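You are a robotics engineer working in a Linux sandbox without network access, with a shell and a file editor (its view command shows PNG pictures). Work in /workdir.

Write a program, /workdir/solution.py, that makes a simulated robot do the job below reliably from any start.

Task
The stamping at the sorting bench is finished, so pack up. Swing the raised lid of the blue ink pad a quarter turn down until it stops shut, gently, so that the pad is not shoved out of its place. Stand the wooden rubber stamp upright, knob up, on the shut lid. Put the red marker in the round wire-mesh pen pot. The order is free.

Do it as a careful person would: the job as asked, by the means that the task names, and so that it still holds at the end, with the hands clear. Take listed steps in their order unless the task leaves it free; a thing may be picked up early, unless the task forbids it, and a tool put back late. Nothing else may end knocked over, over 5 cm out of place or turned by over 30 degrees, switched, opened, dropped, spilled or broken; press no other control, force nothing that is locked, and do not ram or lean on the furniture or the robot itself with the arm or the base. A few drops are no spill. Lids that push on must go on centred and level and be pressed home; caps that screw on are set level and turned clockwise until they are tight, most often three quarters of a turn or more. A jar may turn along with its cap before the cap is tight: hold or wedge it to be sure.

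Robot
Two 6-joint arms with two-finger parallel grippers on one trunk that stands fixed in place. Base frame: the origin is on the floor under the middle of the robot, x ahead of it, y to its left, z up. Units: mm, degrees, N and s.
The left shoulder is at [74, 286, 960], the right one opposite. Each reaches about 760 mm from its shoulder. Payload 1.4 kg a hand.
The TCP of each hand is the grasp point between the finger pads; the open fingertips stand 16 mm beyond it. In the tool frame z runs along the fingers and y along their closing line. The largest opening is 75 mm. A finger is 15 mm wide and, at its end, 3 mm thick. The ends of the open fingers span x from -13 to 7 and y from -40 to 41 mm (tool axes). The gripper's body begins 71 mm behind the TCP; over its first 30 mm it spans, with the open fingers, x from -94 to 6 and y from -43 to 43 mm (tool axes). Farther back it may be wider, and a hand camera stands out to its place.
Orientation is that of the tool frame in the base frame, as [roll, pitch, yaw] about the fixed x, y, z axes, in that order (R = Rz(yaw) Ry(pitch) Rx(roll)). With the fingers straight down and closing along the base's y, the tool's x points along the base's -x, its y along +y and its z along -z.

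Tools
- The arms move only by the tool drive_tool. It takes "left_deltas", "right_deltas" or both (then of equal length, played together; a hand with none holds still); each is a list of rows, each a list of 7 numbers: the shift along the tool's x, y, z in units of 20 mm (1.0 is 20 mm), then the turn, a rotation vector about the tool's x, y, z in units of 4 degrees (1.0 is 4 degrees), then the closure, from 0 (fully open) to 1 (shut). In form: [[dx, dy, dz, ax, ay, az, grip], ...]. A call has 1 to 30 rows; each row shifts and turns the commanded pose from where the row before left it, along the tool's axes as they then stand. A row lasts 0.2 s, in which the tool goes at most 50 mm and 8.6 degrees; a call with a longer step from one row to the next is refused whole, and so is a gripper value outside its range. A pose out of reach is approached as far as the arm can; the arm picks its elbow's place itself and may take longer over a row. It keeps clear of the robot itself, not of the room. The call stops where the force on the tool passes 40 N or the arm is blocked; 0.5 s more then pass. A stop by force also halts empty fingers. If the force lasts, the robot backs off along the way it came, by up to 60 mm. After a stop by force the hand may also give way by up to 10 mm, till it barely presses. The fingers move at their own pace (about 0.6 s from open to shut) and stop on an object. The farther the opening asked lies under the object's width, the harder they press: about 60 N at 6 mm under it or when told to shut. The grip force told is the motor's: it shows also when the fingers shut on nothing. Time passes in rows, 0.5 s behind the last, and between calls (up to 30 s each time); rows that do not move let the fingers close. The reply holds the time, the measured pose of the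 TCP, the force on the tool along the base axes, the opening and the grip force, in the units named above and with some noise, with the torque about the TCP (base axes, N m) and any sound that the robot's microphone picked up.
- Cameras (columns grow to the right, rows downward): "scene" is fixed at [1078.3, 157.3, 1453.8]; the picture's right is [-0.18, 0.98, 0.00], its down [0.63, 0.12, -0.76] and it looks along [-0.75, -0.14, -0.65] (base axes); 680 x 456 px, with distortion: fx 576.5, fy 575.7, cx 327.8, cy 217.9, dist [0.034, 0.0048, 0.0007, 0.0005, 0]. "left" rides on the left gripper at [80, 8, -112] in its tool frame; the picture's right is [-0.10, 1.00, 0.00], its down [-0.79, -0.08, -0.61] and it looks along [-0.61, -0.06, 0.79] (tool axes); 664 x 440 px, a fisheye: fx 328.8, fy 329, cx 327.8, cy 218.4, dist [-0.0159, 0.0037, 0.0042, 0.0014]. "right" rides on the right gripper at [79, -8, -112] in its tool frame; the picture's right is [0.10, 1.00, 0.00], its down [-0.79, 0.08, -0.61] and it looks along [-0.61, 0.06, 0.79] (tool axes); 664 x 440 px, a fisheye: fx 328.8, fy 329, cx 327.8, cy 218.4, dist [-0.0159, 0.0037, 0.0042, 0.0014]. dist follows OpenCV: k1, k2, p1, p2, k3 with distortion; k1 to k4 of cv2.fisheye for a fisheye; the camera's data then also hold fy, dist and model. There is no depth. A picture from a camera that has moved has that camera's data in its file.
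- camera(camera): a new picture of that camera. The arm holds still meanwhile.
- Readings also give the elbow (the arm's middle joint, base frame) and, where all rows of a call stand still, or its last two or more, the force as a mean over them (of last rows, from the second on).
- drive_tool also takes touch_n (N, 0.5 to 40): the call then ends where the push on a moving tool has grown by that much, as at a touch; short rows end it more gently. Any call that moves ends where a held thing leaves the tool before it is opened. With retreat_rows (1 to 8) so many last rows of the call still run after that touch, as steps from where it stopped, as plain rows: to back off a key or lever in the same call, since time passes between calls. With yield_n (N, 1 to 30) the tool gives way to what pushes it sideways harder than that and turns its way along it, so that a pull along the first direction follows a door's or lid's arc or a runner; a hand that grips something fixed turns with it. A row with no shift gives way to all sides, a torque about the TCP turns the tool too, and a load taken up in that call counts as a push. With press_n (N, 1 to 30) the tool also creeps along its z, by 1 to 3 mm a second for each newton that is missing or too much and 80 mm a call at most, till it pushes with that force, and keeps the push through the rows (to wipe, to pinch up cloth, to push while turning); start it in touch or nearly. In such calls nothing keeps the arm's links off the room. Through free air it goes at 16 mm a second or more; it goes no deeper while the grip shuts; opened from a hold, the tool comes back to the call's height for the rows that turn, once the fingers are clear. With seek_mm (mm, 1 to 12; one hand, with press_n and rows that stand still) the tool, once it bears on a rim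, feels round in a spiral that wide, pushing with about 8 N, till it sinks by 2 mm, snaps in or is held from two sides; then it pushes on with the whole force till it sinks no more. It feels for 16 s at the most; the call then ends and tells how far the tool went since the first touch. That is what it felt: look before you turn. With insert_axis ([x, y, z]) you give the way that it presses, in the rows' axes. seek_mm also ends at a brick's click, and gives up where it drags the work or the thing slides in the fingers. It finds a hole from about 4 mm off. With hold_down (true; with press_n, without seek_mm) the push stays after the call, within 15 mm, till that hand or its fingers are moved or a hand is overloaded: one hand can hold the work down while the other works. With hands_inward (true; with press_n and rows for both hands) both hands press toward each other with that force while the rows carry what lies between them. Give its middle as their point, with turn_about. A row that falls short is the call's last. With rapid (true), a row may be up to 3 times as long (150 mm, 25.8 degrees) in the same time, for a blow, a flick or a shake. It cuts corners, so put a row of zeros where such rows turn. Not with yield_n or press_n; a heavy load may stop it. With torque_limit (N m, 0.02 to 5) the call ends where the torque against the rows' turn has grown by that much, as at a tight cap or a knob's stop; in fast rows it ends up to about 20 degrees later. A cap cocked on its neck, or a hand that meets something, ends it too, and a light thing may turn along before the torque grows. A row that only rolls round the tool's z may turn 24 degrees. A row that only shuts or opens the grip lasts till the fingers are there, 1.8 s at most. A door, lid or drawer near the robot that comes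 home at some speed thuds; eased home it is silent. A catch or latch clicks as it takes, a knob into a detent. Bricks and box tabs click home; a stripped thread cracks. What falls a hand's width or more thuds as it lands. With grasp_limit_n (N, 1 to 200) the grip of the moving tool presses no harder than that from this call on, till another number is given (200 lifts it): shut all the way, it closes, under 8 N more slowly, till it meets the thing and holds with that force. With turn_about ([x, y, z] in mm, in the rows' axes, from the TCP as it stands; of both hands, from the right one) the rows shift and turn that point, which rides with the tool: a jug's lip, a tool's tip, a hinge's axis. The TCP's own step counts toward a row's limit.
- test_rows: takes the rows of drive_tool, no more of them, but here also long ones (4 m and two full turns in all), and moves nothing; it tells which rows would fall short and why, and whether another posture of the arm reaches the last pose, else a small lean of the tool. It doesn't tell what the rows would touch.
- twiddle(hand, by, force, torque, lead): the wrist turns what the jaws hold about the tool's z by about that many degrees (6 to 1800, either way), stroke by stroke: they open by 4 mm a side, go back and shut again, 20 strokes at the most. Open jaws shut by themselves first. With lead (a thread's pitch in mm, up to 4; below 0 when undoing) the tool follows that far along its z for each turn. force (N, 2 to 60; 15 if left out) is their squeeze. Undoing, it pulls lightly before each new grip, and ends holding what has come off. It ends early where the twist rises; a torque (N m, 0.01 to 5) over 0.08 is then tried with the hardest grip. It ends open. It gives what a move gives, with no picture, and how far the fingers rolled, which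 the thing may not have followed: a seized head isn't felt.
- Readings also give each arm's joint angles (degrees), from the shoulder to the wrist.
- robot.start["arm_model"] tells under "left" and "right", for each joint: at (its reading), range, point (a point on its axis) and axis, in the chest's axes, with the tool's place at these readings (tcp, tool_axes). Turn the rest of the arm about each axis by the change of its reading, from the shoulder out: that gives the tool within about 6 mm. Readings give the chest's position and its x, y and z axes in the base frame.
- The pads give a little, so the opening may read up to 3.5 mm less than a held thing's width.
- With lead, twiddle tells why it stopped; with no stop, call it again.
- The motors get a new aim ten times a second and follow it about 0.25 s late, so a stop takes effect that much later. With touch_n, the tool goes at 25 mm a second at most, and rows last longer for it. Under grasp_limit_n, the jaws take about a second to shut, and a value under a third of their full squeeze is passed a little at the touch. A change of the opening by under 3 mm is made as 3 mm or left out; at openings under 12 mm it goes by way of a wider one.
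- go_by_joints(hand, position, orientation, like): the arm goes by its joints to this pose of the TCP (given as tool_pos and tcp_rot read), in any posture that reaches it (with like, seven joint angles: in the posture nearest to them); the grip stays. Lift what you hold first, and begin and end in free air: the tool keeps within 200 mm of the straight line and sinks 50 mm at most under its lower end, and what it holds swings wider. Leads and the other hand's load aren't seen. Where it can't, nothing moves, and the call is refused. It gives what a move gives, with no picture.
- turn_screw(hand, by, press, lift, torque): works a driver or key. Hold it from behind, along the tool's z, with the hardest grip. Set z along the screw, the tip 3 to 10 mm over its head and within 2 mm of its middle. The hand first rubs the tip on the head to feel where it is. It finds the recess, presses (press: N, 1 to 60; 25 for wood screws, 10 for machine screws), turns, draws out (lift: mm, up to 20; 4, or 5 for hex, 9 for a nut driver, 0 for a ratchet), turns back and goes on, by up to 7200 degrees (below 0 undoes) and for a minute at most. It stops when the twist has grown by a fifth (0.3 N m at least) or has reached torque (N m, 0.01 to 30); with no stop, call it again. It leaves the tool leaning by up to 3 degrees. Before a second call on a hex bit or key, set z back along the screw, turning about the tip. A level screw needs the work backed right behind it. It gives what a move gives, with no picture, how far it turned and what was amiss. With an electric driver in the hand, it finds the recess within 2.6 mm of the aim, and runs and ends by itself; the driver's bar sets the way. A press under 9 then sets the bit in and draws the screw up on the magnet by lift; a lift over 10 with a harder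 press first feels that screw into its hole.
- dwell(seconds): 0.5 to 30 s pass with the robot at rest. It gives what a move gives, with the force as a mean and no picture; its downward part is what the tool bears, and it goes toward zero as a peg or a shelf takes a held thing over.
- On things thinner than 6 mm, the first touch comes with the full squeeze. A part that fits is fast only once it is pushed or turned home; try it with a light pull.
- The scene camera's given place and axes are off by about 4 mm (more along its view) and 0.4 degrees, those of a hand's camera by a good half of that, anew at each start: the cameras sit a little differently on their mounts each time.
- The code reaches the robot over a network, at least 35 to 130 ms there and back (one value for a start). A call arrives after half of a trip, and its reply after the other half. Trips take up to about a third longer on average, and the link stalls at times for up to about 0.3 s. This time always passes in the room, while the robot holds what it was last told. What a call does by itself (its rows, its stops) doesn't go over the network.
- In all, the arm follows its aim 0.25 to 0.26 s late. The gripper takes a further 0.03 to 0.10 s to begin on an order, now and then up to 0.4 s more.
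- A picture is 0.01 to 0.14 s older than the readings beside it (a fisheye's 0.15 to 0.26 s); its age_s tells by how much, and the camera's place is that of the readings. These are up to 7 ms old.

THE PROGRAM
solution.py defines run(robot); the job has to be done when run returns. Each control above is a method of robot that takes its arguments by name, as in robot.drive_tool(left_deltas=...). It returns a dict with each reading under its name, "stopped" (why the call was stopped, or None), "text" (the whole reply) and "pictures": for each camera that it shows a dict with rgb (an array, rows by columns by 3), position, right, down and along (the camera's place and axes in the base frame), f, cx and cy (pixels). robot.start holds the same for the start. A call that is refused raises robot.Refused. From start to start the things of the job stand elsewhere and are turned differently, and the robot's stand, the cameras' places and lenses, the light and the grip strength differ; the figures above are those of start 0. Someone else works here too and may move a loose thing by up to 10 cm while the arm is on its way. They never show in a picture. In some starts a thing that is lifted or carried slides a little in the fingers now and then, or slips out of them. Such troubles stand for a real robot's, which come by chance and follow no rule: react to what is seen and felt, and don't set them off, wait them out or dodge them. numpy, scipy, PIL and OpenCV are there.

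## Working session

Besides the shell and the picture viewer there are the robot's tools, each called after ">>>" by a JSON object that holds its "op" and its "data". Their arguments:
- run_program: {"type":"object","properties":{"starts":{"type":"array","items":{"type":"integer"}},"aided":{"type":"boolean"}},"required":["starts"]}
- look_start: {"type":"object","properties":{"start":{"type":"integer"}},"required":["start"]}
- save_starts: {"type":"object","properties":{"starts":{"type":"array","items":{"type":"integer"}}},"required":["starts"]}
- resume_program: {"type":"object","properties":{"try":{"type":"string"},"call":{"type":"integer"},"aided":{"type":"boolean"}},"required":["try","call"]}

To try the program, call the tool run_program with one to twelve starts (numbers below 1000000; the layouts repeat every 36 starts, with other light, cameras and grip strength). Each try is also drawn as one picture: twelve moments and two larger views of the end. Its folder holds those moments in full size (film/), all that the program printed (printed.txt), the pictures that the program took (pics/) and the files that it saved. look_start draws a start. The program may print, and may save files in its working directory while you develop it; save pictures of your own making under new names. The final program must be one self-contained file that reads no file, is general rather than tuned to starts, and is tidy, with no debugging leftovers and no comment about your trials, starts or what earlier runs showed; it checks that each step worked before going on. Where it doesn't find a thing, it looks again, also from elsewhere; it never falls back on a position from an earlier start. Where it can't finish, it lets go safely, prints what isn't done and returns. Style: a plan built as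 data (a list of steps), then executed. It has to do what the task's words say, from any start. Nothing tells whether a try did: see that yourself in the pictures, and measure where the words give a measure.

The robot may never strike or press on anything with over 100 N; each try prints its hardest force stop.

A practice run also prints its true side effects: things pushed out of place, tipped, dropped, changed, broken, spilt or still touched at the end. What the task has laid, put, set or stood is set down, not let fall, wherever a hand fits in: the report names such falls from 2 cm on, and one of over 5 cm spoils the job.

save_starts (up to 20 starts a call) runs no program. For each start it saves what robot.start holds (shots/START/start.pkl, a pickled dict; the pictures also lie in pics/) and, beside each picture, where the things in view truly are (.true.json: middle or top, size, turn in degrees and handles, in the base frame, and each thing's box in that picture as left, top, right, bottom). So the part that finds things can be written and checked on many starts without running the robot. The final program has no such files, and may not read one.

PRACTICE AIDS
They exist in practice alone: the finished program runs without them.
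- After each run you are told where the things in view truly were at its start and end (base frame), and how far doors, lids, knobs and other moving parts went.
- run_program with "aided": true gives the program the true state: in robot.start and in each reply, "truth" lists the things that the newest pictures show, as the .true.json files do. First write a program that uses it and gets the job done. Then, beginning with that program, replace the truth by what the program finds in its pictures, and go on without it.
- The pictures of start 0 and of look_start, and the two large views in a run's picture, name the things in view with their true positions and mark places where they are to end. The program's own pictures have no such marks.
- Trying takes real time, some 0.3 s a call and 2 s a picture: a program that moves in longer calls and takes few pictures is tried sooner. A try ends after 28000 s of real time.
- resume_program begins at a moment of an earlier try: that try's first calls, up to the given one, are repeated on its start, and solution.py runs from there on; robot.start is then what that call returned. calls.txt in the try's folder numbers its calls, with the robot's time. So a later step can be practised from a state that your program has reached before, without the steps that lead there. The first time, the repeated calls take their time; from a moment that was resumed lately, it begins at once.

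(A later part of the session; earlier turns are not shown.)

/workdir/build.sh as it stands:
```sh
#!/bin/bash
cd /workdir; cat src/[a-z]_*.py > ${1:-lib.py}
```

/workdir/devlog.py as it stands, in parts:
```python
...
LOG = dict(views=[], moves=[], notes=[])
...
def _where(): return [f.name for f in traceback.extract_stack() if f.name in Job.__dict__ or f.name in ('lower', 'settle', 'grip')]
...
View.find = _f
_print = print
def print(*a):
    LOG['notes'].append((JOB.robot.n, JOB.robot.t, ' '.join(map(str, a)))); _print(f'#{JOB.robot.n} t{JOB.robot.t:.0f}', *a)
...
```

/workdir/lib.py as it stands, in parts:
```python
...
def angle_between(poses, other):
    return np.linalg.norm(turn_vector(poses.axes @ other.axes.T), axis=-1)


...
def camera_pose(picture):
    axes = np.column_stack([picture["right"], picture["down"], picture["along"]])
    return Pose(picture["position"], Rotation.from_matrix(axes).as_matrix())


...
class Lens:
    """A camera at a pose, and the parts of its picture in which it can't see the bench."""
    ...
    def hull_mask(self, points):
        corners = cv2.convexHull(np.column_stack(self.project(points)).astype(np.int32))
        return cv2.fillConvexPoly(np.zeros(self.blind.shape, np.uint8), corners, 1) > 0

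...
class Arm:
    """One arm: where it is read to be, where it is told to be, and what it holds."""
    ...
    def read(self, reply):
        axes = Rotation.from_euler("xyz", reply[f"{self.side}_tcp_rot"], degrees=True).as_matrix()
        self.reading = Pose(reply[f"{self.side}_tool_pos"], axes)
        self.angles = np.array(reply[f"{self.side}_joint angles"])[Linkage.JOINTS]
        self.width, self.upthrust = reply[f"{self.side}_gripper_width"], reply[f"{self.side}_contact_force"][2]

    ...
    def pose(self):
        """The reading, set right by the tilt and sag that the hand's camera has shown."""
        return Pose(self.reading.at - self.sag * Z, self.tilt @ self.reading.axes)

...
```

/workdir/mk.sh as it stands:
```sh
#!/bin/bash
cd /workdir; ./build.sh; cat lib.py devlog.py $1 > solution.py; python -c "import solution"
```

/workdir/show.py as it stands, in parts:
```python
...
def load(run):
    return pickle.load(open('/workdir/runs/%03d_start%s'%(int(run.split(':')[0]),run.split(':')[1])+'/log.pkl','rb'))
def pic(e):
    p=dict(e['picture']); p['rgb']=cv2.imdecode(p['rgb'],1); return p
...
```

```bash
cd /workdir && python - <<'EOF'
s=open('devlog.py').read()
if '_settle' not in s:
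    s=s.replace("_print = print\n","""_settle = Arm.settle
def settle(self, target, within):
    try: _settle(self, target, within)
    finally: LOG.setdefault('settle', []).append((JOB.robot.n, _where(), self.pose.at - target.at, angle_between(self.pose, target)))
Arm.settle = settle
_print = print
""")
    open('devlog.py','w').write(s)
EOF
./mk.sh
```

```text
(no output)
```

>>> {"op": "run_program", "data": {"starts": [95,96,93,94,98,99,37,38,39,77,41,70], "aided": true}}

```text
start 95: the program ran to its end; ended at 762 s after 294 calls; force stops 0; side effects: none; picture: runs/066_start95/film.png
truly, at the start (base frame, mm): ink pad lid middle [567.0, -233.0, 764.0], turned to 85.0 degrees (shut 0.0, open 180.0); rubber stamp middle [388.0, -290.0, 759.0], turned 69.0 degrees; ink pad middle [528.0, -233.0, 726.0], turned -90.0 degrees; red marker middle [565.0, 5.0, 727.0], turned -90.0 degrees; pen pot middle [422.0, 99.0, 769.0], turned 52.0 degrees
truly, at the end (base frame, mm): ink pad lid middle [556.0, -274.0, 723.0], turned to 180.0 degrees (shut 0.0, open 180.0); rubber stamp middle [388.0, -290.0, 759.0], turned 69.0 degrees; ink pad middle [483.0, -284.0, 726.0], turned -83.0 degrees; red marker middle [425.0, 117.0, 803.0], turned -77.0 degrees; pen pot middle [422.0, 99.0, 769.0], turned 52.0 degrees
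truly, parts that move: ink pad lid turns from 0 (shut) to 180 (open) degrees: 85 at the start, 85 to 180 on the way, 180 at the end; large catalogue cover turns from 0 (shut) to 178 (open) degrees: -0 at the start, -0 to -0 on the way, -0 at the end
#16 t47 setback: the ink pad is not where it was
#22 t83 setback: the lid is not seen to be shut
#25 t94 setback: there is no free way to take hold of the lid
#29 t103 setback: the lid is not seen to be shut
#30 t103 setback: there is no free way to take hold of the lid
#34 t118 setback: the lid is not seen to be shut
#105 t234 setback: the lid is not shut
#105 t234 setback: the stamp is not standing on the lid
#106 t234 setback: the lid is not shut
#106 t234 setback: the stamp is not standing on the lid
#107 t234 setback: the lid is not shut
#107 t234 setback: the stamp is not standing on the lid
#134 t332 setback: there is no free way to take hold of the lid
#139 t348 setback: the lid is not seen to be shut
#157 t397 setback: there is no free way to take hold of the lid
#161 t405 setback: the lid is not seen to be shut
#179 t458 setback: there is no free way to see the red marker
#181 t461 setback: there is no free way to take hold of the lid
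#185 t468 setback: the lid is not seen to be shut
#186 t468 setback: the lid is not shut
#186 t468 setback: the stamp is not standing on the lid
#187 t468 setback: the lid is not shut
#187 t468 setback: the stamp is not standing on the lid
#188 t468 setback: the lid is not shut
#188 t468 setback: the stamp is not standing on the lid
#205 t541 setback: there is no free way to see the red marker
#235 t596 setback: the grip on the lid is 0.0 mm wide
#240 t607 setback: the lid is not seen to be shut
#256 t655 setback: there is no free way to see the red marker
#259 t666 setback: there is no free way to take hold of the lid
#263 t672 setback: the lid is not seen to be shut
#286 t742 setback: there is no free way to take hold of the lid
#290 t748 setback: the lid is not seen to be shut
#291 t748 setback: the lid is not shut
#291 t748 setback: the stamp is not standing on the lid
#292 t748 setback: the lid is not shut
#292 t748 setback: the stamp is not standing on the lid
#293 t748 setback: the lid is not shut
#293 t748 setback: the stamp is not standing on the lid
#294 t762 Not done: shut the lid of the ink pad; stand the stamp on the shut lid.

start 96: the program ran to its end; ended at 267 s after 158 calls; force stops 0; side effects: none; picture: runs/066_start96/film.png
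truly, at the start (base frame, mm): ink pad lid middle [565.0, -71.0, 764.0], turned to 85.0 degrees (shut 0.0, open 180.0); rubber stamp middle [440.0, -207.0, 759.0], turned -170.0 degrees; ink pad middle [562.0, -110.0, 726.0], turned -5.0 degrees; red marker middle [615.0, 55.0, 727.0], turned -90.0 degrees; pen pot middle [470.0, 274.0, 769.0], turned -116.0 degrees
truly, at the end (base frame, mm): ink pad lid middle [562.0, -110.0, 733.0], turned to -0.0 degrees (shut 0.0, open 180.0); rubber stamp middle [563.0, -111.0, 775.0], turned -170.0 degrees; ink pad middle [562.0, -110.0, 726.0], turned -5.0 degrees; red marker middle [453.0, 257.0, 809.0], turned 54.0 degrees; pen pot middle [470.0, 274.0, 769.0], turned -115.0 degrees; marker cap middle [469.0, 277.0, 747.0], turned 54.0 degrees
truly, parts that move: ink pad lid turns from 0 (shut) to 180 (open) degrees: 85 at the start, -0 to 85 on the way, -0 at the end
#158 t267 All done.

start 93: the program ran to its end; ended at 245 s after 144 calls; force stops 0; side effects: none; picture: runs/066_start93/film.png
truly, at the start (base frame, mm): ink pad lid middle [560.0, -74.0, 764.0], turned to 85.0 degrees (shut 0.0, open 180.0); rubber stamp middle [536.0, -239.0, 759.0], turned -96.0 degrees; ink pad middle [584.0, -43.0, 726.0], turned 142.0 degrees; red marker middle [565.0, 55.0, 727.0], turned -90.0 degrees; pen pot middle [476.0, 330.0, 769.0], turned -85.0 degrees
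truly, at the end (base frame, mm): ink pad lid middle [585.0, -43.0, 733.0], turned to -0.0 degrees (shut 0.0, open 180.0); rubber stamp middle [576.0, -39.0, 775.0], turned -61.0 degrees; ink pad middle [585.0, -43.0, 726.0], turned 141.0 degrees; red marker middle [469.0, 314.0, 802.0], turned 68.0 degrees; pen pot middle [476.0, 330.0, 769.0], turned -85.0 degrees; marker cap middle [484.0, 347.0, 746.0], turned 68.0 degrees
truly, parts that move: ink pad lid turns from 0 (shut) to 180 (open) degrees: 85 at the start, -0 to 85 on the way, -0 at the end; large catalogue cover turns from 0 (shut) to 178 (open) degrees: -0 at the start, -0 to -0 on the way, -0 at the end
#144 t245 All done.

start 94: the program ran to its end; ended at 241 s after 146 calls; force stops 0; side effects: none; picture: runs/066_start94/film.png
truly, at the start (base frame, mm): ink pad lid middle [560.0, -45.0, 764.0], turned to 85.0 degrees (shut 0.0, open 180.0); rubber stamp middle [377.0, -84.0, 759.0], turned 128.0 degrees; ink pad middle [537.0, -14.0, 726.0], turned -143.0 degrees; red marker middle [515.0, 105.0, 727.0], turned -90.0 degrees; pen pot middle [496.0, 242.0, 769.0], turned 57.0 degrees; marker cap middle [581.0, 105.0, 727.0], turned -90.0 degrees
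truly, at the end (base frame, mm): ink pad lid middle [537.0, -14.0, 733.0], turned to -0.0 degrees (shut 0.0, open 180.0); rubber stamp middle [549.0, -9.0, 775.0], turned -157.0 degrees; ink pad middle [537.0, -14.0, 726.0], turned -143.0 degrees; red marker middle [441.0, 295.0, 803.0], turned -65.0 degrees; pen pot middle [441.0, 277.0, 769.0], turned 59.0 degrees; marker cap middle [452.0, 261.0, 746.0], turned -65.0 degrees
truly, parts that move: ink pad lid turns from 0 (shut) to 180 (open) degrees: 85 at the start, -0 to 85 on the way, -0 at the end
#146 t241 All done.

start 98: the program ran to its end; ended at 886 s after 437 calls; force stops 0; side effects: none; picture: runs/066_start98/film.png
truly, at the start (base frame, mm): ink pad lid middle [483.0, -85.0, 764.0], turned to 85.0 degrees (shut 0.0, open 180.0); rubber stamp middle [341.0, -180.0, 759.0], turned -147.0 degrees; ink pad middle [477.0, -46.0, 726.0], turned -171.0 degrees; red marker middle [515.0, 55.0, 727.0], turned -90.0 degrees; pen pot middle [343.0, 68.0, 769.0], turned -8.0 degrees; marker cap middle [581.0, 55.0, 727.0], turned -90.0 degrees
truly, at the end (base frame, mm): ink pad lid middle [478.0, -47.0, 733.0], turned to -0.0 degrees (shut 0.0, open 180.0); rubber stamp middle [476.0, -42.0, 775.0], turned -171.0 degrees; ink pad middle [478.0, -47.0, 726.0], turned -171.0 degrees; red marker middle [515.0, 55.0, 727.0], turned -90.0 degrees; pen pot middle [343.0, 68.0, 769.0], turned -8.0 degrees
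truly, parts that move: ink pad lid turns from 0 (shut) to 180 (open) degrees: 85 at the start, -0 to 85 on the way, -0 at the end
#32 t82 setback: the red marker is not where it was
#32 t82 setback: the marker is not in the pot
#50 t125 setback: the marker is not on the bench
#56 t135 setback: the pen pot is not where it was
#87 t214 setback: the marker is not on the bench
#87 t214 setback: the pen pot was not found
#146 t288 setback: the stamp is not standing on the lid
#200 t365 setback: the stamp is not standing on the lid
#284 t514 setback: the marker is not on the bench
#284 t514 setback: the pen pot was not found
#314 t586 setback: the marker is not on the bench
#314 t586 setback: the pen pot was not found
#344 t660 setback: the marker is not on the bench
#344 t660 setback: the pen pot was not found
#375 t734 setback: the marker is not on the bench
#375 t734 setback: the pen pot was not found
#405 t806 setback: the marker is not on the bench
#405 t806 setback: the pen pot was not found
#436 t880 setback: the marker is not on the bench
#436 t880 setback: the pen pot was not found
#437 t886 Not done: put the marker in the pen pot.

start 99: the program ran to its end; ended at 258 s after 147 calls; force stops 0; side effects: none; picture: runs/066_start99/film.png
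truly, at the start (base frame, mm): ink pad lid middle [511.0, -76.0, 764.0], turned to 85.0 degrees (shut 0.0, open 180.0); rubber stamp middle [348.0, -175.0, 759.0], turned -170.0 degrees; ink pad middle [540.0, -102.0, 726.0], turned 48.0 degrees; red marker middle [515.0, 5.0, 727.0], turned -90.0 degrees; pen pot middle [464.0, 115.0, 769.0], turned -61.0 degrees; marker cap middle [581.0, 5.0, 727.0], turned -90.0 degrees
truly, at the end (base frame, mm): ink pad lid middle [542.0, -102.0, 733.0], turned to -0.0 degrees (shut 0.0, open 180.0); rubber stamp middle [537.0, -98.0, 775.0], turned -131.0 degrees; ink pad middle [542.0, -102.0, 726.0], turned 48.0 degrees; red marker middle [471.0, 115.0, 814.0], turned -54.0 degrees; pen pot middle [464.0, 115.0, 769.0], turned -61.0 degrees
truly, parts that move: ink pad lid turns from 0 (shut) to 180 (open) degrees: 85 at the start, -0 to 85 on the way, -0 at the end
#147 t258 All done.

start 37: the program ran to its end; ended at 283 s after 144 calls; force stops 0; side effects: none; picture: runs/066_start37/film.png
truly, at the start (base frame, mm): ink pad lid middle [550.0, -60.0, 764.0], turned to 85.0 degrees (shut 0.0, open 180.0); rubber stamp middle [424.0, -219.0, 759.0], turned -111.0 degrees; ink pad middle [544.0, -98.0, 726.0], turned -9.0 degrees; red marker middle [565.0, 5.0, 727.0], turned -90.0 degrees; pen pot middle [436.0, 238.0, 769.0], turned 91.0 degrees
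truly, at the end (base frame, mm): ink pad lid middle [545.0, -99.0, 733.0], turned to -0.0 degrees (shut 0.0, open 180.0); rubber stamp middle [545.0, -103.0, 775.0], turned -10.0 degrees; ink pad middle [545.0, -99.0, 726.0], turned -9.0 degrees; red marker middle [442.0, 245.0, 814.0], turned 57.0 degrees; pen pot middle [436.0, 238.0, 769.0], turned 91.0 degrees; marker cap middle [442.0, 245.0, 747.0], turned 57.0 degrees
truly, parts that move: ink pad lid turns from 0 (shut) to 180 (open) degrees: 85 at the start, -0 to 85 on the way, -0 at the end
#144 t283 All done.

start 38: the program ran to its end; ended at 292 s after 182 calls; force stops 0; side effects: none; picture: runs/066_start38/film.png
truly, at the start (base frame, mm): ink pad lid middle [618.0, -80.0, 764.0], turned to 85.0 degrees (shut 0.0, open 180.0); rubber stamp middle [430.0, -339.0, 759.0], turned -74.0 degrees; ink pad middle [601.0, -45.0, 726.0], turned -154.0 degrees; red marker middle [565.0, 55.0, 727.0], turned -90.0 degrees; pen pot middle [436.0, 207.0, 769.0], turned -167.0 degrees
truly, at the end (base frame, mm): ink pad lid middle [601.0, -45.0, 733.0], turned to -0.0 degrees (shut 0.0, open 180.0); rubber stamp middle [609.0, -39.0, 775.0], turned 26.0 degrees; ink pad middle [601.0, -45.0, 726.0], turned -154.0 degrees; red marker middle [438.0, 224.0, 803.0], turned -45.0 degrees; pen pot middle [436.0, 207.0, 769.0], turned -167.0 degrees
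truly, parts that move: ink pad lid turns from 0 (shut) to 180 (open) degrees: 85 at the start, -0 to 85 on the way, -0 at the end
#56 t112 setback: the left arm stopped short: the red marker slipped out
#60 t119 setback: the marker is not in the pot
#182 t292 All done.

start 39: the program ran to its end; ended at 281 s after 170 calls; force stops 0; side effects: none; picture: runs/066_start39/film.png
truly, at the start (base frame, mm): ink pad lid middle [422.0, -2.0, 764.0], turned to 85.0 degrees (shut 0.0, open 180.0); rubber stamp middle [354.0, -43.0, 759.0], turned -63.0 degrees; ink pad middle [459.0, -14.0, 726.0], turned 72.0 degrees; red marker middle [465.0, 105.0, 727.0], turned -90.0 degrees; pen pot middle [518.0, 249.0, 769.0], turned 79.0 degrees; marker cap middle [532.0, 105.0, 727.0], turned -90.0 degrees
truly, at the end (base frame, mm): ink pad lid middle [460.0, -14.0, 733.0], turned to -0.0 degrees (shut 0.0, open 180.0); rubber stamp middle [463.0, -15.0, 775.0], turned -107.0 degrees; ink pad middle [460.0, -14.0, 726.0], turned 72.0 degrees; red marker middle [509.0, 266.0, 803.0], turned -88.0 degrees; pen pot middle [518.0, 249.0, 769.0], turned 79.0 degrees
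truly, parts that move: ink pad lid turns from 0 (shut) to 180 (open) degrees: 85 at the start, -0 to 85 on the way, -0 at the end
#82 t148 setback: the red marker did not come to rest at the right height
#170 t281 All done.

start 77: the program ran to its end; ended at 249 s after 149 calls; force stops 0; side effects: none; picture: runs/066_start77/film.png
truly, at the start (base frame, mm): ink pad lid middle [490.0, -53.0, 764.0], turned to 85.0 degrees (shut 0.0, open 180.0); rubber stamp middle [374.0, -112.0, 759.0], turned 70.0 degrees; ink pad middle [527.0, -40.0, 726.0], turned 109.0 degrees; red marker middle [515.0, 55.0, 727.0], turned -90.0 degrees; pen pot middle [574.0, 161.0, 769.0], turned 133.0 degrees; marker cap middle [581.0, 55.0, 727.0], turned -90.0 degrees
truly, at the end (base frame, mm): ink pad lid middle [528.0, -40.0, 733.0], turned to -0.0 degrees (shut 0.0, open 180.0); rubber stamp middle [530.0, -39.0, 775.0], turned 97.0 degrees; ink pad middle [528.0, -40.0, 726.0], turned 109.0 degrees; red marker middle [568.0, 177.0, 803.0], turned -22.0 degrees; pen pot middle [574.0, 161.0, 769.0], turned 133.0 degrees
truly, parts that move: ink pad lid turns from 0 (shut) to 180 (open) degrees: 85 at the start, -0 to 85 on the way, -0 at the end
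#149 t249 All done.

start 41: the program ran to its end; ended at 251 s after 141 calls; force stops 0; side effects: none; picture: runs/066_start41/film.png
truly, at the start (base frame, mm): ink pad lid middle [490.0, -53.0, 764.0], turned to 85.0 degrees (shut 0.0, open 180.0); rubber stamp middle [374.0, -112.0, 759.0], turned 70.0 degrees; ink pad middle [527.0, -40.0, 726.0], turned 109.0 degrees; red marker middle [515.0, 55.0, 727.0], turned -90.0 degrees; pen pot middle [574.0, 161.0, 769.0], turned 133.0 degrees; marker cap middle [581.0, 55.0, 727.0], turned -90.0 degrees
truly, at the end (base frame, mm): ink pad lid middle [527.0, -40.0, 733.0], turned to -0.0 degrees (shut 0.0, open 180.0); rubber stamp middle [531.0, -36.0, 775.0], turned 95.0 degrees; ink pad middle [527.0, -40.0, 726.0], turned 109.0 degrees; red marker middle [549.0, 155.0, 810.0], turned 50.0 degrees; pen pot middle [574.0, 161.0, 769.0], turned 133.0 degrees
truly, parts that move: ink pad lid turns from 0 (shut) to 180 (open) degrees: 85 at the start, -0 to 85 on the way, -0 at the end
#141 t251 All done.

start 70: the program ran to its end; ended at 367 s after 223 calls; force stops 0; side effects: none; picture: runs/066_start70/film.png
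truly, at the start (base frame, mm): ink pad lid middle [416.0, -78.0, 764.0], turned to 85.0 degrees (shut 0.0, open 180.0); rubber stamp middle [453.0, -222.0, 759.0], turned 15.0 degrees; ink pad middle [423.0, -39.0, 726.0], turned 170.0 degrees; red marker middle [465.0, 105.0, 727.0], turned -90.0 degrees; pen pot middle [299.0, 128.0, 769.0], turned -152.0 degrees; marker cap middle [532.0, 105.0, 727.0], turned -90.0 degrees
truly, at the end (base frame, mm): ink pad lid middle [423.0, -39.0, 733.0], turned to -0.0 degrees (shut 0.0, open 180.0); rubber stamp middle [424.0, -40.0, 775.0], turned -12.0 degrees; ink pad middle [423.0, -39.0, 726.0], turned 170.0 degrees; red marker middle [304.0, 153.0, 810.0], turned -92.0 degrees; pen pot middle [299.0, 128.0, 769.0], turned -152.0 degrees
truly, parts that move: ink pad lid turns from 0 (shut) to 180 (open) degrees: 85 at the start, -0 to 85 on the way, -0 at the end; large catalogue cover turns from 0 (shut) to 178 (open) degrees: -0 at the start, -0 to -0 on the way, -0 at the end
#53 t107 setback: the red marker has been moved
#54 t113 setback: the marker is not in the pot
#223 t367 All done.
```

```bash
cd /workdir && export OMP_NUM_THREADS=1 OPENBLAS_NUM_THREADS=1; python show.py 066:98 finds 0 57 | grep -E "MARKER|POT" | grep -v again | cut -c1-170 | head -40; python - <<'EOF'
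from show import *
L=load('066:98'); print([(e['n'],e['cam'],e['where'][-1]) for e in L['views'] if e['n']<60])
EOF
python show.py 066:98 views "[3,32,34,56]" 1.0
```

```text
3 scene do/locate any None share None -> ('POT', [341, 66, 722], 2.24, 'tilt', 0.1, 'sag', 0.0) off None {'POT': 2.24} 
3 scene do/locate any None share None -> ('MARKER', [522, 52, 727], 2.55, 'tilt', 0.0, 'sag', 0.0) off None {'MARKER': 2.55} 
5 scene look/glance any None share None -> ('POT', [341, 66, 722], 1.94, 'tilt', 0.0, 'sag', 0.0) off None {'POT': 1.94} 
5 scene look/glance any None share None -> ('MARKER', [522, 53, 727], 2.53, 'tilt', 0.0, 'sag', 0.1) off None {'MARKER': 2.53} 
8 scene confirm/glance any None share None -> ('POT', [341, 66, 722], 1.86, 'tilt', 0.1, 'sag', 0.0) off None {'POT': 1.86} 
8 scene confirm/glance any None share None -> ('MARKER', [522, 52, 727], 2.61, 'tilt', 0.0, 'sag', 0.0) off None {'MARKER': 2.61} 
12 scene confirm/glance any None share None -> ('POT', [342, 66, 722], 1.82, 'tilt', 0.0, 'sag', 0.1) off None {'POT': 1.82} 
12 scene confirm/glance any None share None -> ('MARKER', [522, 51, 727], 2.58, 'tilt', 0.1, 'sag', -0.0) off None {'MARKER': 2.58} 
15 scene confirm/glance any None share None -> ('POT', [343, 65, 722], 1.94, 'tilt', 0.1, 'sag', 0.1) off None {'POT': 1.94} 
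15 scene confirm/glance any None share None -> ('MARKER', [522, 52, 727], 2.52, 'tilt', 0.0, 'sag', 0.0) off None {'MARKER': 2.52} 
24 scene locate/glance any None share None -> ('POT', [342, 67, 722], 0.39, 'tilt', 0.0, 'sag', 0.0) off None {'POT': 0.39} 
24 scene locate/glance any None share None -> ('MARKER', [522, 53, 727], 2.39, 'tilt', 0.0, 'sag', 0.0) off None {'MARKER': 2.39} 
26 scene look/glance any None share None -> ('POT', [388, -50, 722], 0.48, 'tilt', 0.0, 'sag', 0.0) off None {'POT': 0.48} 
26 scene look/glance any None share None -> ('MARKER', [522, 52, 727], 2.5, 'tilt', 0.0, 'sag', 0.0) off None {'MARKER': 2.5} 
27 right check_lid/look any None share None -> ('MARKER', [514, 62, 727], 1.61, 'tilt', 0.0, 'sag', 0.0) off None {'MARKER': 1.61} 
28 scene locate/glance any None share None -> ('POT', [388, -50, 722], 0.42, 'tilt', 0.1, 'sag', 0.0) off None {'POT': 0.42} 
28 scene locate/glance any None share None -> ('MARKER', [522, 52, 727], 2.48, 'tilt', 0.0, 'sag', 0.1) off None {'MARKER': 2.48} 
31 scene look/glance any None share None -> ('POT', [344, 65, 722], 1.98, 'tilt', 0.1, 'sag', 0.1) off None {'POT': 1.98} 
32 left pick/look any None share None -> ('MARKER', [528, 31, 727], 0.74, 'tilt', 1.4, 'sag', -0.4) off None {'MARKER': 0.74} 
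34 scene do/locate any None share None -> ('MARKER', [521, 52, 727], 2.52, 'tilt', 0.0, 'sag', 0.0) off None {'MARKER': 2.52} 
36 left locate/search any None share None -> ('MARKER', [557, 11, 727], 0.54, 'tilt', 7.2, 'sag', -3.2) off None {'MARKER': 0.54} 
38 left locate/search any None share None -> ('MARKER', [563, 9, 727], 0.61, 'tilt', 2.8, 'sag', 0.3) off None {'MARKER': 0.61} 
40 left locate/search any None share None -> ('MARKER', [471, 104, 727], 0.08, 'tilt', 0.0, 'sag', 0.0) off None {'MARKER': 0.08} 
42 left locate/search any None share None -> ('MARKER', [515, 28, 727], 0.81, 'tilt', 1.8, 'sag', 1.7) off None {'MARKER': 0.81} 
44 left locate/search any None share None -> ('MARKER', [299, -160, 727], -0.3, 'tilt', 0.5, 'sag', 1.2) off None {'MARKER': -0.3} 
46 left locate/search any None share None -> ('MARKER', [513, 25, 727], 0.27, 'tilt', 1.8, 'sag', 2.2) off None {'MARKER': 0.27} 
48 left locate/search any None share None -> ('MARKER', [555, 21, 727], 0.6, 'tilt', 6.9, 'sag', -3.0) off None {'MARKER': 0.6} 
50 left locate/search any None share None -> ('MARKER', [535, 26, 727], 0.29, 'tilt', 1.9, 'sag', 1.5) off None {'MARKER': 0.29} 
53 left check_marker/look any None share None -> ('FULL_POT', [337, 56, 722], 0.57, 'tilt', 5.1, 'sag', 1.9) off None {'FULL_POT': 0.57} ['area 0']
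56 left check_marker/look any None share None -> ('FULL_POT', [339, 56, 722], 0.41, 'tilt', 0.6, 'sag', 2.4) off None {'FULL_POT': 0.41} 
[(3, 'scene', 'locate'), (5, 'scene', 'glance'), (6, 'right', 'look'), (8, 'scene', 'glance'), (9, 'right', 'confirm'), (12, 'scene', 'glance'), (13, 'right', 'confirm'), (15, 'scene', 'glance'), (16, 'right', 'confirm'), (24, 'scene', 'glance'), (26, 'scene', 'glance'), (27, 'right', 'look'), (28, 'scene', 'glance'), (31, 'scene', 'glance'), (32, 'left', 'look'), (34, 'scene', 'locate'), (36, 'left', 'search'), (38, 'left', 'search'), (40, 'left', 'search'), (42, 'left', 'search'), (44, 'left', 'search'), (46, 'left', 'search'), (48, 'left', 'search'), (50, 'left', 'search'), (52, 'scene', 'glance'), (53, 'left', 'look'), (55, 'scene', 'glance'), (56, 'left', 'look'), (58, 'scene', 'locate')]
[3, 32, 34, 56]
```

View /workdir/v/s.png

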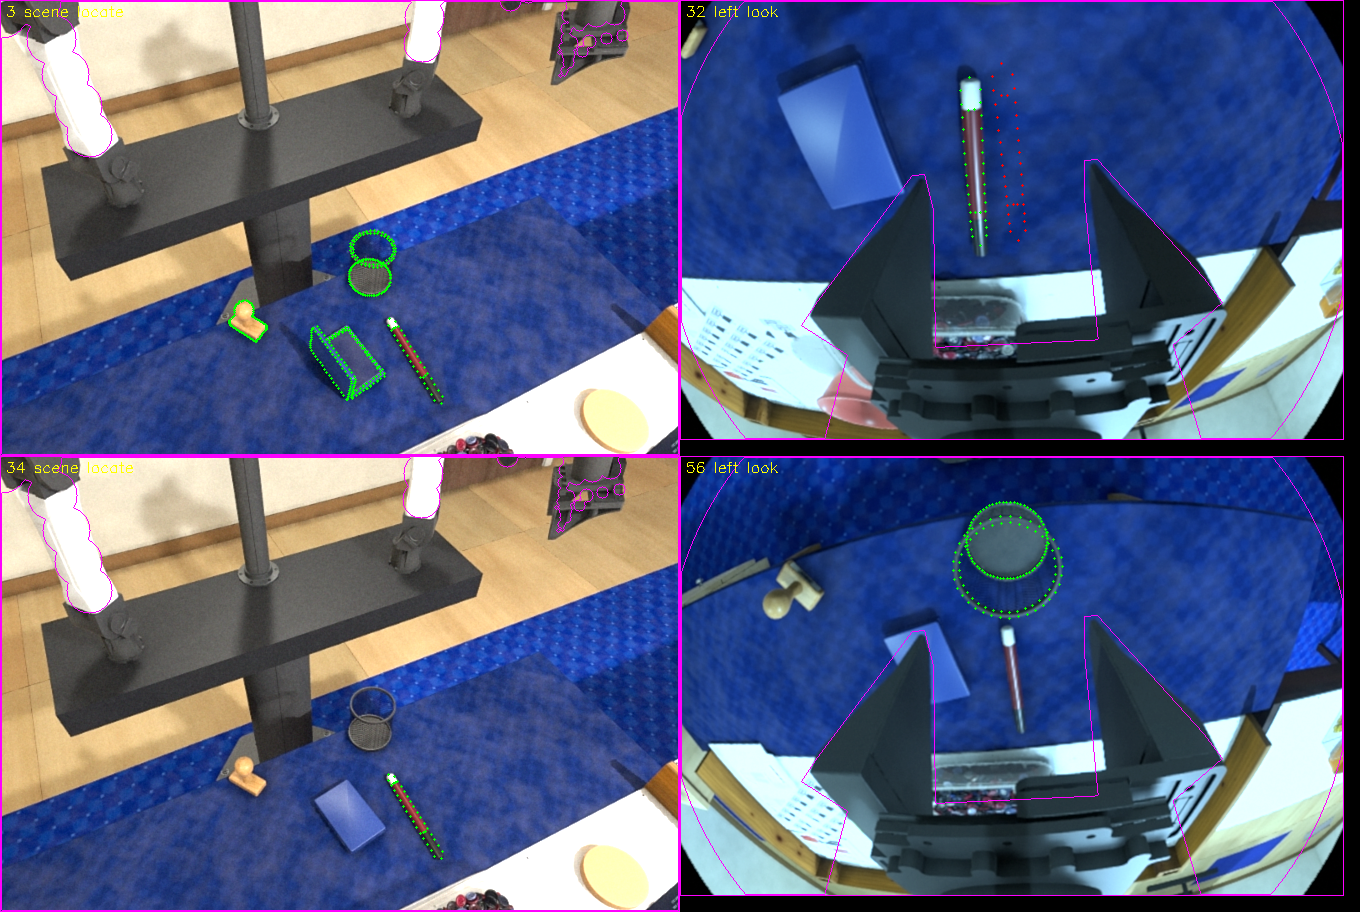

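>>> {"op": "save_starts", "data": {"starts": [98,1000,1001,1002,1003,1004,1005,1006,1007,1008,1009,1010,1011,1012,1013,1014,1015,1016,1017,1018]}}

```text
shots/98: start.pkl, pics/000_scene.true.json, pics/000_right.true.json, pics/000_left.true.json
shots/1000: start.pkl, pics/000_scene.true.json, pics/000_right.true.json, pics/000_left.true.json
shots/1001: start.pkl, pics/000_scene.true.json, pics/000_right.true.json, pics/000_left.true.json
shots/1002: start.pkl, pics/000_scene.true.json, pics/000_right.true.json, pics/000_left.true.json
shots/1003: start.pkl, pics/000_scene.true.json, pics/000_right.true.json, pics/000_left.true.json
shots/1004: start.pkl, pics/000_scene.true.json, pics/000_right.true.json, pics/000_left.true.json
shots/1005: start.pkl, pics/000_scene.true.json, pics/000_right.true.json, pics/000_left.true.json
shots/1006: start.pkl, pics/000_scene.true.json, pics/000_right.true.json, pics/000_left.true.json
shots/1007: start.pkl, pics/000_scene.true.json, pics/000_right.true.json, pics/000_left.true.json
shots/1008: start.pkl, pics/000_scene.true.json, pics/000_right.true.json, pics/000_left.true.json
shots/1009: start.pkl, pics/000_scene.true.json, pics/000_right.true.json, pics/000_left.true.json
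shots/1010: start.pkl, pics/000_scene.true.json, pics/000_right.true.json, pics/000_left.true.json
shots/1011: start.pkl, pics/000_scene.true.json, pics/000_right.true.json, pics/000_left.true.json
shots/1012: start.pkl, pics/000_scene.true.json, pics/000_right.true.json, pics/000_left.true.json
shots/1013: start.pkl, pics/000_scene.true.json, pics/000_right.true.json, pics/000_left.true.json
shots/1014: start.pkl, pics/000_scene.true.json, pics/000_right.true.json, pics/000_left.true.json
shots/1015: start.pkl, pics/000_scene.true.json, pics/000_right.true.json, pics/000_left.true.json
shots/1016: start.pkl, pics/000_scene.true.json, pics/000_right.true.json, pics/000_left.true.json
shots/1017: start.pkl, pics/000_scene.true.json, pics/000_right.true.json, pics/000_left.true.json
shots/1018: start.pkl, pics/000_scene.true.json, pics/000_right.true.json, pics/000_left.true.json
```

```bash
cd /workdir && ls shots | sort -n | tr '\n' ' '; df -h /workdir | tail -1; cat bench3.py | head -60
```

```text
0 1 2 3 4 5 6 7 8 9 10 11 12 13 14 15 16 17 18 19 20 21 22 23 24 25 26 27 28 29 30 31 32 33 34 35 98 1000 1001 1002 1003 1004 1005 1006 1007 1008 1009 1010 1011 1012 1013 1014 1015 1016 1017 1018 /dev/vda        252G   12G   70G  15% /
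"""lid-only evidence of FLAT fits"""
from data import *
from multiprocessing import Pool
class Part:
    def __init__(s,shape): s.shape=shape
    def template(s,eye,step):
        t=s.shape.template(eye,step); keep=t.points[:,1]>Pad.HALF_WIDTH+16
        return t._replace(points=t.points[keep],tangents=t.tangents[keep])
def one(x):
    key,e=x; T=tr(e)
    if 'ink pad' not in T or 'ink pad lid' not in T: return
    a=T['ink pad lid']['now']
    if 3<a<60 or 100<a<170: return
    sh=OPEN_PAD if 60<a<100 else SHUT_PAD if a<3 else FLAT_PAD
    if sh is SHUT_PAD and e['n']%7: return
    pose=true_pose(T,sh); p=pic(e); l=Lens(p,Pose(*e['camera']) if 'camera' in e else camera_pose(p)); l.blind=blind(e,p)
    share=View.share_seen(l,sh,pose)
    if share<0.55 or (e['cam']!='scene' and np.linalg.norm(l.camera.at-pose.at)>450): return
    if sh is OPEN_PAD and abs(a-85)<3 and e['n']%3: return
    v=mkview(e); t=Sighting(sh,pose)
    out={}
    for f in (OPEN_PAD,FLAT_PAD):
        F=v.find(f,t.place,130)
        if not F: out[f.lid_angle]=(0,0,0,0,0); continue
        s=F[0]; ev=[0,0]; ps=seen_pose(v.tcp,s); lsh=0
        if f is FLAT_PAD:
            ev=[]
            for mm in (0,1.0):
                maps=v.evidence(mm*v.pixels_per_mm(s.place)); maps[EDGE_BINS:]=1
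                ev.append(float(v.scorer(Part(f),ps,3.5,maps)(ps[None])[0]))
            lsh=v.share_seen(Part(f),ps)
        out[f.lid_angle]=(s.score,*ev,lsh,s._replace(shape=OPEN_PAD).offset(t._replace(shape=OPEN_PAD)))
    return dict(key=key,n=e['n'],scene=e['cam']=='scene',a=a,share=share,out=out,where=(e['where'] or [''])[-1])
if __name__=='__main__':
    R=[r for r in Pool(2).imap(one,entries(('02*','03*','04*')),4) if r]; pickle.dump(R,open('v/b3.pkl','wb')); print(len(R))
```

```bash
cd /workdir && export OMP_NUM_THREADS=1 OPENBLAS_NUM_THREADS=1; cat > t_wb.py <<'EOF'
from show import *
import os
def neutral(p,cam,start):
    rgb=np.asarray(p['rgb'],float)
    if cam=='scene':
        l=Lens(p,camera_pose(p)); m=l.hull_mask(np.array(list(product([-40,150],[-230,230],[872.]))))
    else:
        class R: pass
        R.start=start; a=Arm(R,cam); l=Lens(p,a.camera); m=l.hull_mask(np.array(list(product([-4,-80],[-36,36],[-72.,-95]))))&~l.blind
    px=rgb[m]; L=px.sum(1); px=px[(L>np.percentile(L,30))&(L<np.percentile(L,90))&(px.max(1)<240)]
    return px.mean(0),m
def cloth(p):
    rgb=np.asarray(p['rgb'],float); r,g,b=rgb.transpose(2,0,1); w=(r-b)/(r+b+10); m=abs(w+0.42)<0.25
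    return np.median(rgb[m],axis=0)
if __name__=='__main__':
    rows=[]
    for i in sorted(map(int,os.listdir('shots'))):
        st=pickle.load(open(f'shots/{i}/start.pkl','rb'))
        for cam in ('scene','left','right'):
            c,m=neutral(st['pictures'][cam],cam,st); k=cloth(st['pictures'][cam])
            rows.append((i,cam,c[1],np.log(c[0]/c[1]),np.log(c[2]/c[1]),*k))
    for cam in ('scene','hand'):
        A=np.array([r[2:] for r in rows if (r[1]=='scene')==(cam=='scene')]); print(cam,'pct 0 5 50 95 100\n',np.percentile(A,[0,5,50,95,100],axis=0).round(2),'\n sd',A.std(0).round(3))
    for r in sorted(rows,key=lambda r:r[3]-r[4])[:8]+sorted(rows,key=lambda r:r[3]-r[4])[-6:]: print(r[:2],np.round(r[2:],2))
    for run in ('066:98','066:95','066:70'):
        L=load(run); st=pickle.load(open('shots/0/start.pkl','rb'))
        for cam in ('scene','left','right'):
            A=[]
            for e in L['views']:
                if e['cam']==cam:
                    c,m=neutral(pic(e),cam,st); A.append((c[1],np.log(c[0]/c[1]),np.log(c[2]/c[1])))
            print(run,cam,len(A),np.percentile(A,[0,50,100],axis=0).T.round(2).tolist())
EOF
python t_wb.py
```

```text
scene pct 0 5 50 95 100
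 [[ 3.9700e+01 -7.0000e-02 -1.4000e-01  2.2000e+01  3.1000e+01  6.3000e+01]
 [ 4.4450e+01 -3.0000e-02 -1.2000e-01  2.4500e+01  3.6000e+01  7.2750e+01]
 [ 6.5370e+01  5.0000e-02 -6.0000e-02  3.9000e+01  5.3000e+01  9.9000e+01]
 [ 8.0820e+01  1.0000e-01  1.0000e-02  4.7250e+01  6.1250e+01  1.1825e+02]
 [ 1.0346e+02  1.8000e-01  5.0000e-02  6.0000e+01  7.7000e+01  1.4400e+02]] 
 sd [11.972  0.046  0.045  7.198  8.586 15.814]
hand pct 0 5 50 95 100
 [[ 3.086e+01 -3.100e-01 -2.700e-01  1.800e+01  2.900e+01  6.200e+01]
 [ 3.680e+01  1.000e-02 -2.000e-01  2.055e+01  3.300e+01  6.800e+01]
 [ 4.906e+01  8.000e-02 -1.200e-01  2.800e+01  4.000e+01  8.200e+01]
 [ 6.516e+01  1.500e-01 -3.000e-02  3.700e+01  5.245e+01  1.020e+02]
 [ 7.918e+01  1.900e-01  9.000e-02  4.200e+01  5.600e+01  1.100e+02]] 
 sd [ 9.328  0.056  0.055  5.033  5.727 10.228]
(98, 'left') [ 6.299e+01 -3.100e-01  9.000e-02  3.200e+01  5.200e+01  9.300e+01]
(1013, 'left') [ 4.075e+01 -8.000e-02  4.000e-02  2.300e+01  3.800e+01  8.500e+01]
(1011, 'scene') [ 5.47e+01 -4.00e-02  4.00e-02  2.50e+01  3.90e+01  8.20e+01]
(22, 'scene') [ 7.842e+01 -7.000e-02  1.000e-02  3.500e+01  5.500e+01  1.110e+02]
(11, 'scene') [ 7.585e+01 -1.000e-02  5.000e-02  4.000e+01  5.800e+01  1.220e+02]
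(1018, 'scene') [ 5.172e+01 -3.000e-02  0.000e+00  3.100e+01  4.400e+01  9.000e+01]
(9, 'scene') [ 6.064e+01 -1.000e-02  1.000e-02  3.000e+01  4.300e+01  9.000e+01]
(33, 'scene') [6.517e+01 0.000e+00 2.000e-02 3.500e+01 4.800e+01 9.700e+01]
(12, 'left') [58.3   0.14 -0.2  25.   39.   78.  ]
(1008, 'right') [49.51  0.14 -0.2  29.   40.   74.  ]
(34, 'right') [44.07  0.12 -0.23 29.   40.   73.  ]
(29, 'right') [47.86  0.17 -0.21 20.   31.   62.  ]
(15, 'left') [56.37  0.19 -0.19 23.   38.   81.  ]
(1014, 'right') [32.07  0.18 -0.27 30.   38.   68.  ]
066:98 scene 46 [[68.76, 73.22, 108.17], [0.02, 0.02, 0.03], [-0.06, -0.04, -0.03]]
066:98 left 135 [[26.89, 57.2, 70.53], [-0.4, -0.34, -0.26], [0.09, 0.13, 0.16]]
066:98 right 5 [[36.23, 43.27, 45.71], [0.03, 0.04, 0.07], [-0.13, -0.09, -0.08]]
066:95 scene 55 [[58.42, 64.7, 82.58], [0.02, 0.02, 0.03], [-0.09, -0.08, -0.08]]
066:95 left 35 [[23.25, 39.86, 64.51], [0.0, 0.05, 0.06], [-0.17, -0.14, -0.05]]
066:95 right 40 [[40.76, 52.76, 66.01], [0.04, 0.09, 0.13], [-0.21, -0.15, -0.0]]
066:70 scene 37 [[27.46, 48.13, 102.08], [-0.01, -0.0, 0.01], [-0.08, -0.06, -0.04]]
066:70 left 16 [[32.89, 36.98, 59.47], [0.0, 0.04, 0.1], [-0.12, -0.08, -0.0]]
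066:70 right 13 [[27.49, 34.45, 37.3], [-0.01, 0.01, 0.02], [-0.09, -0.08, -0.06]]
```

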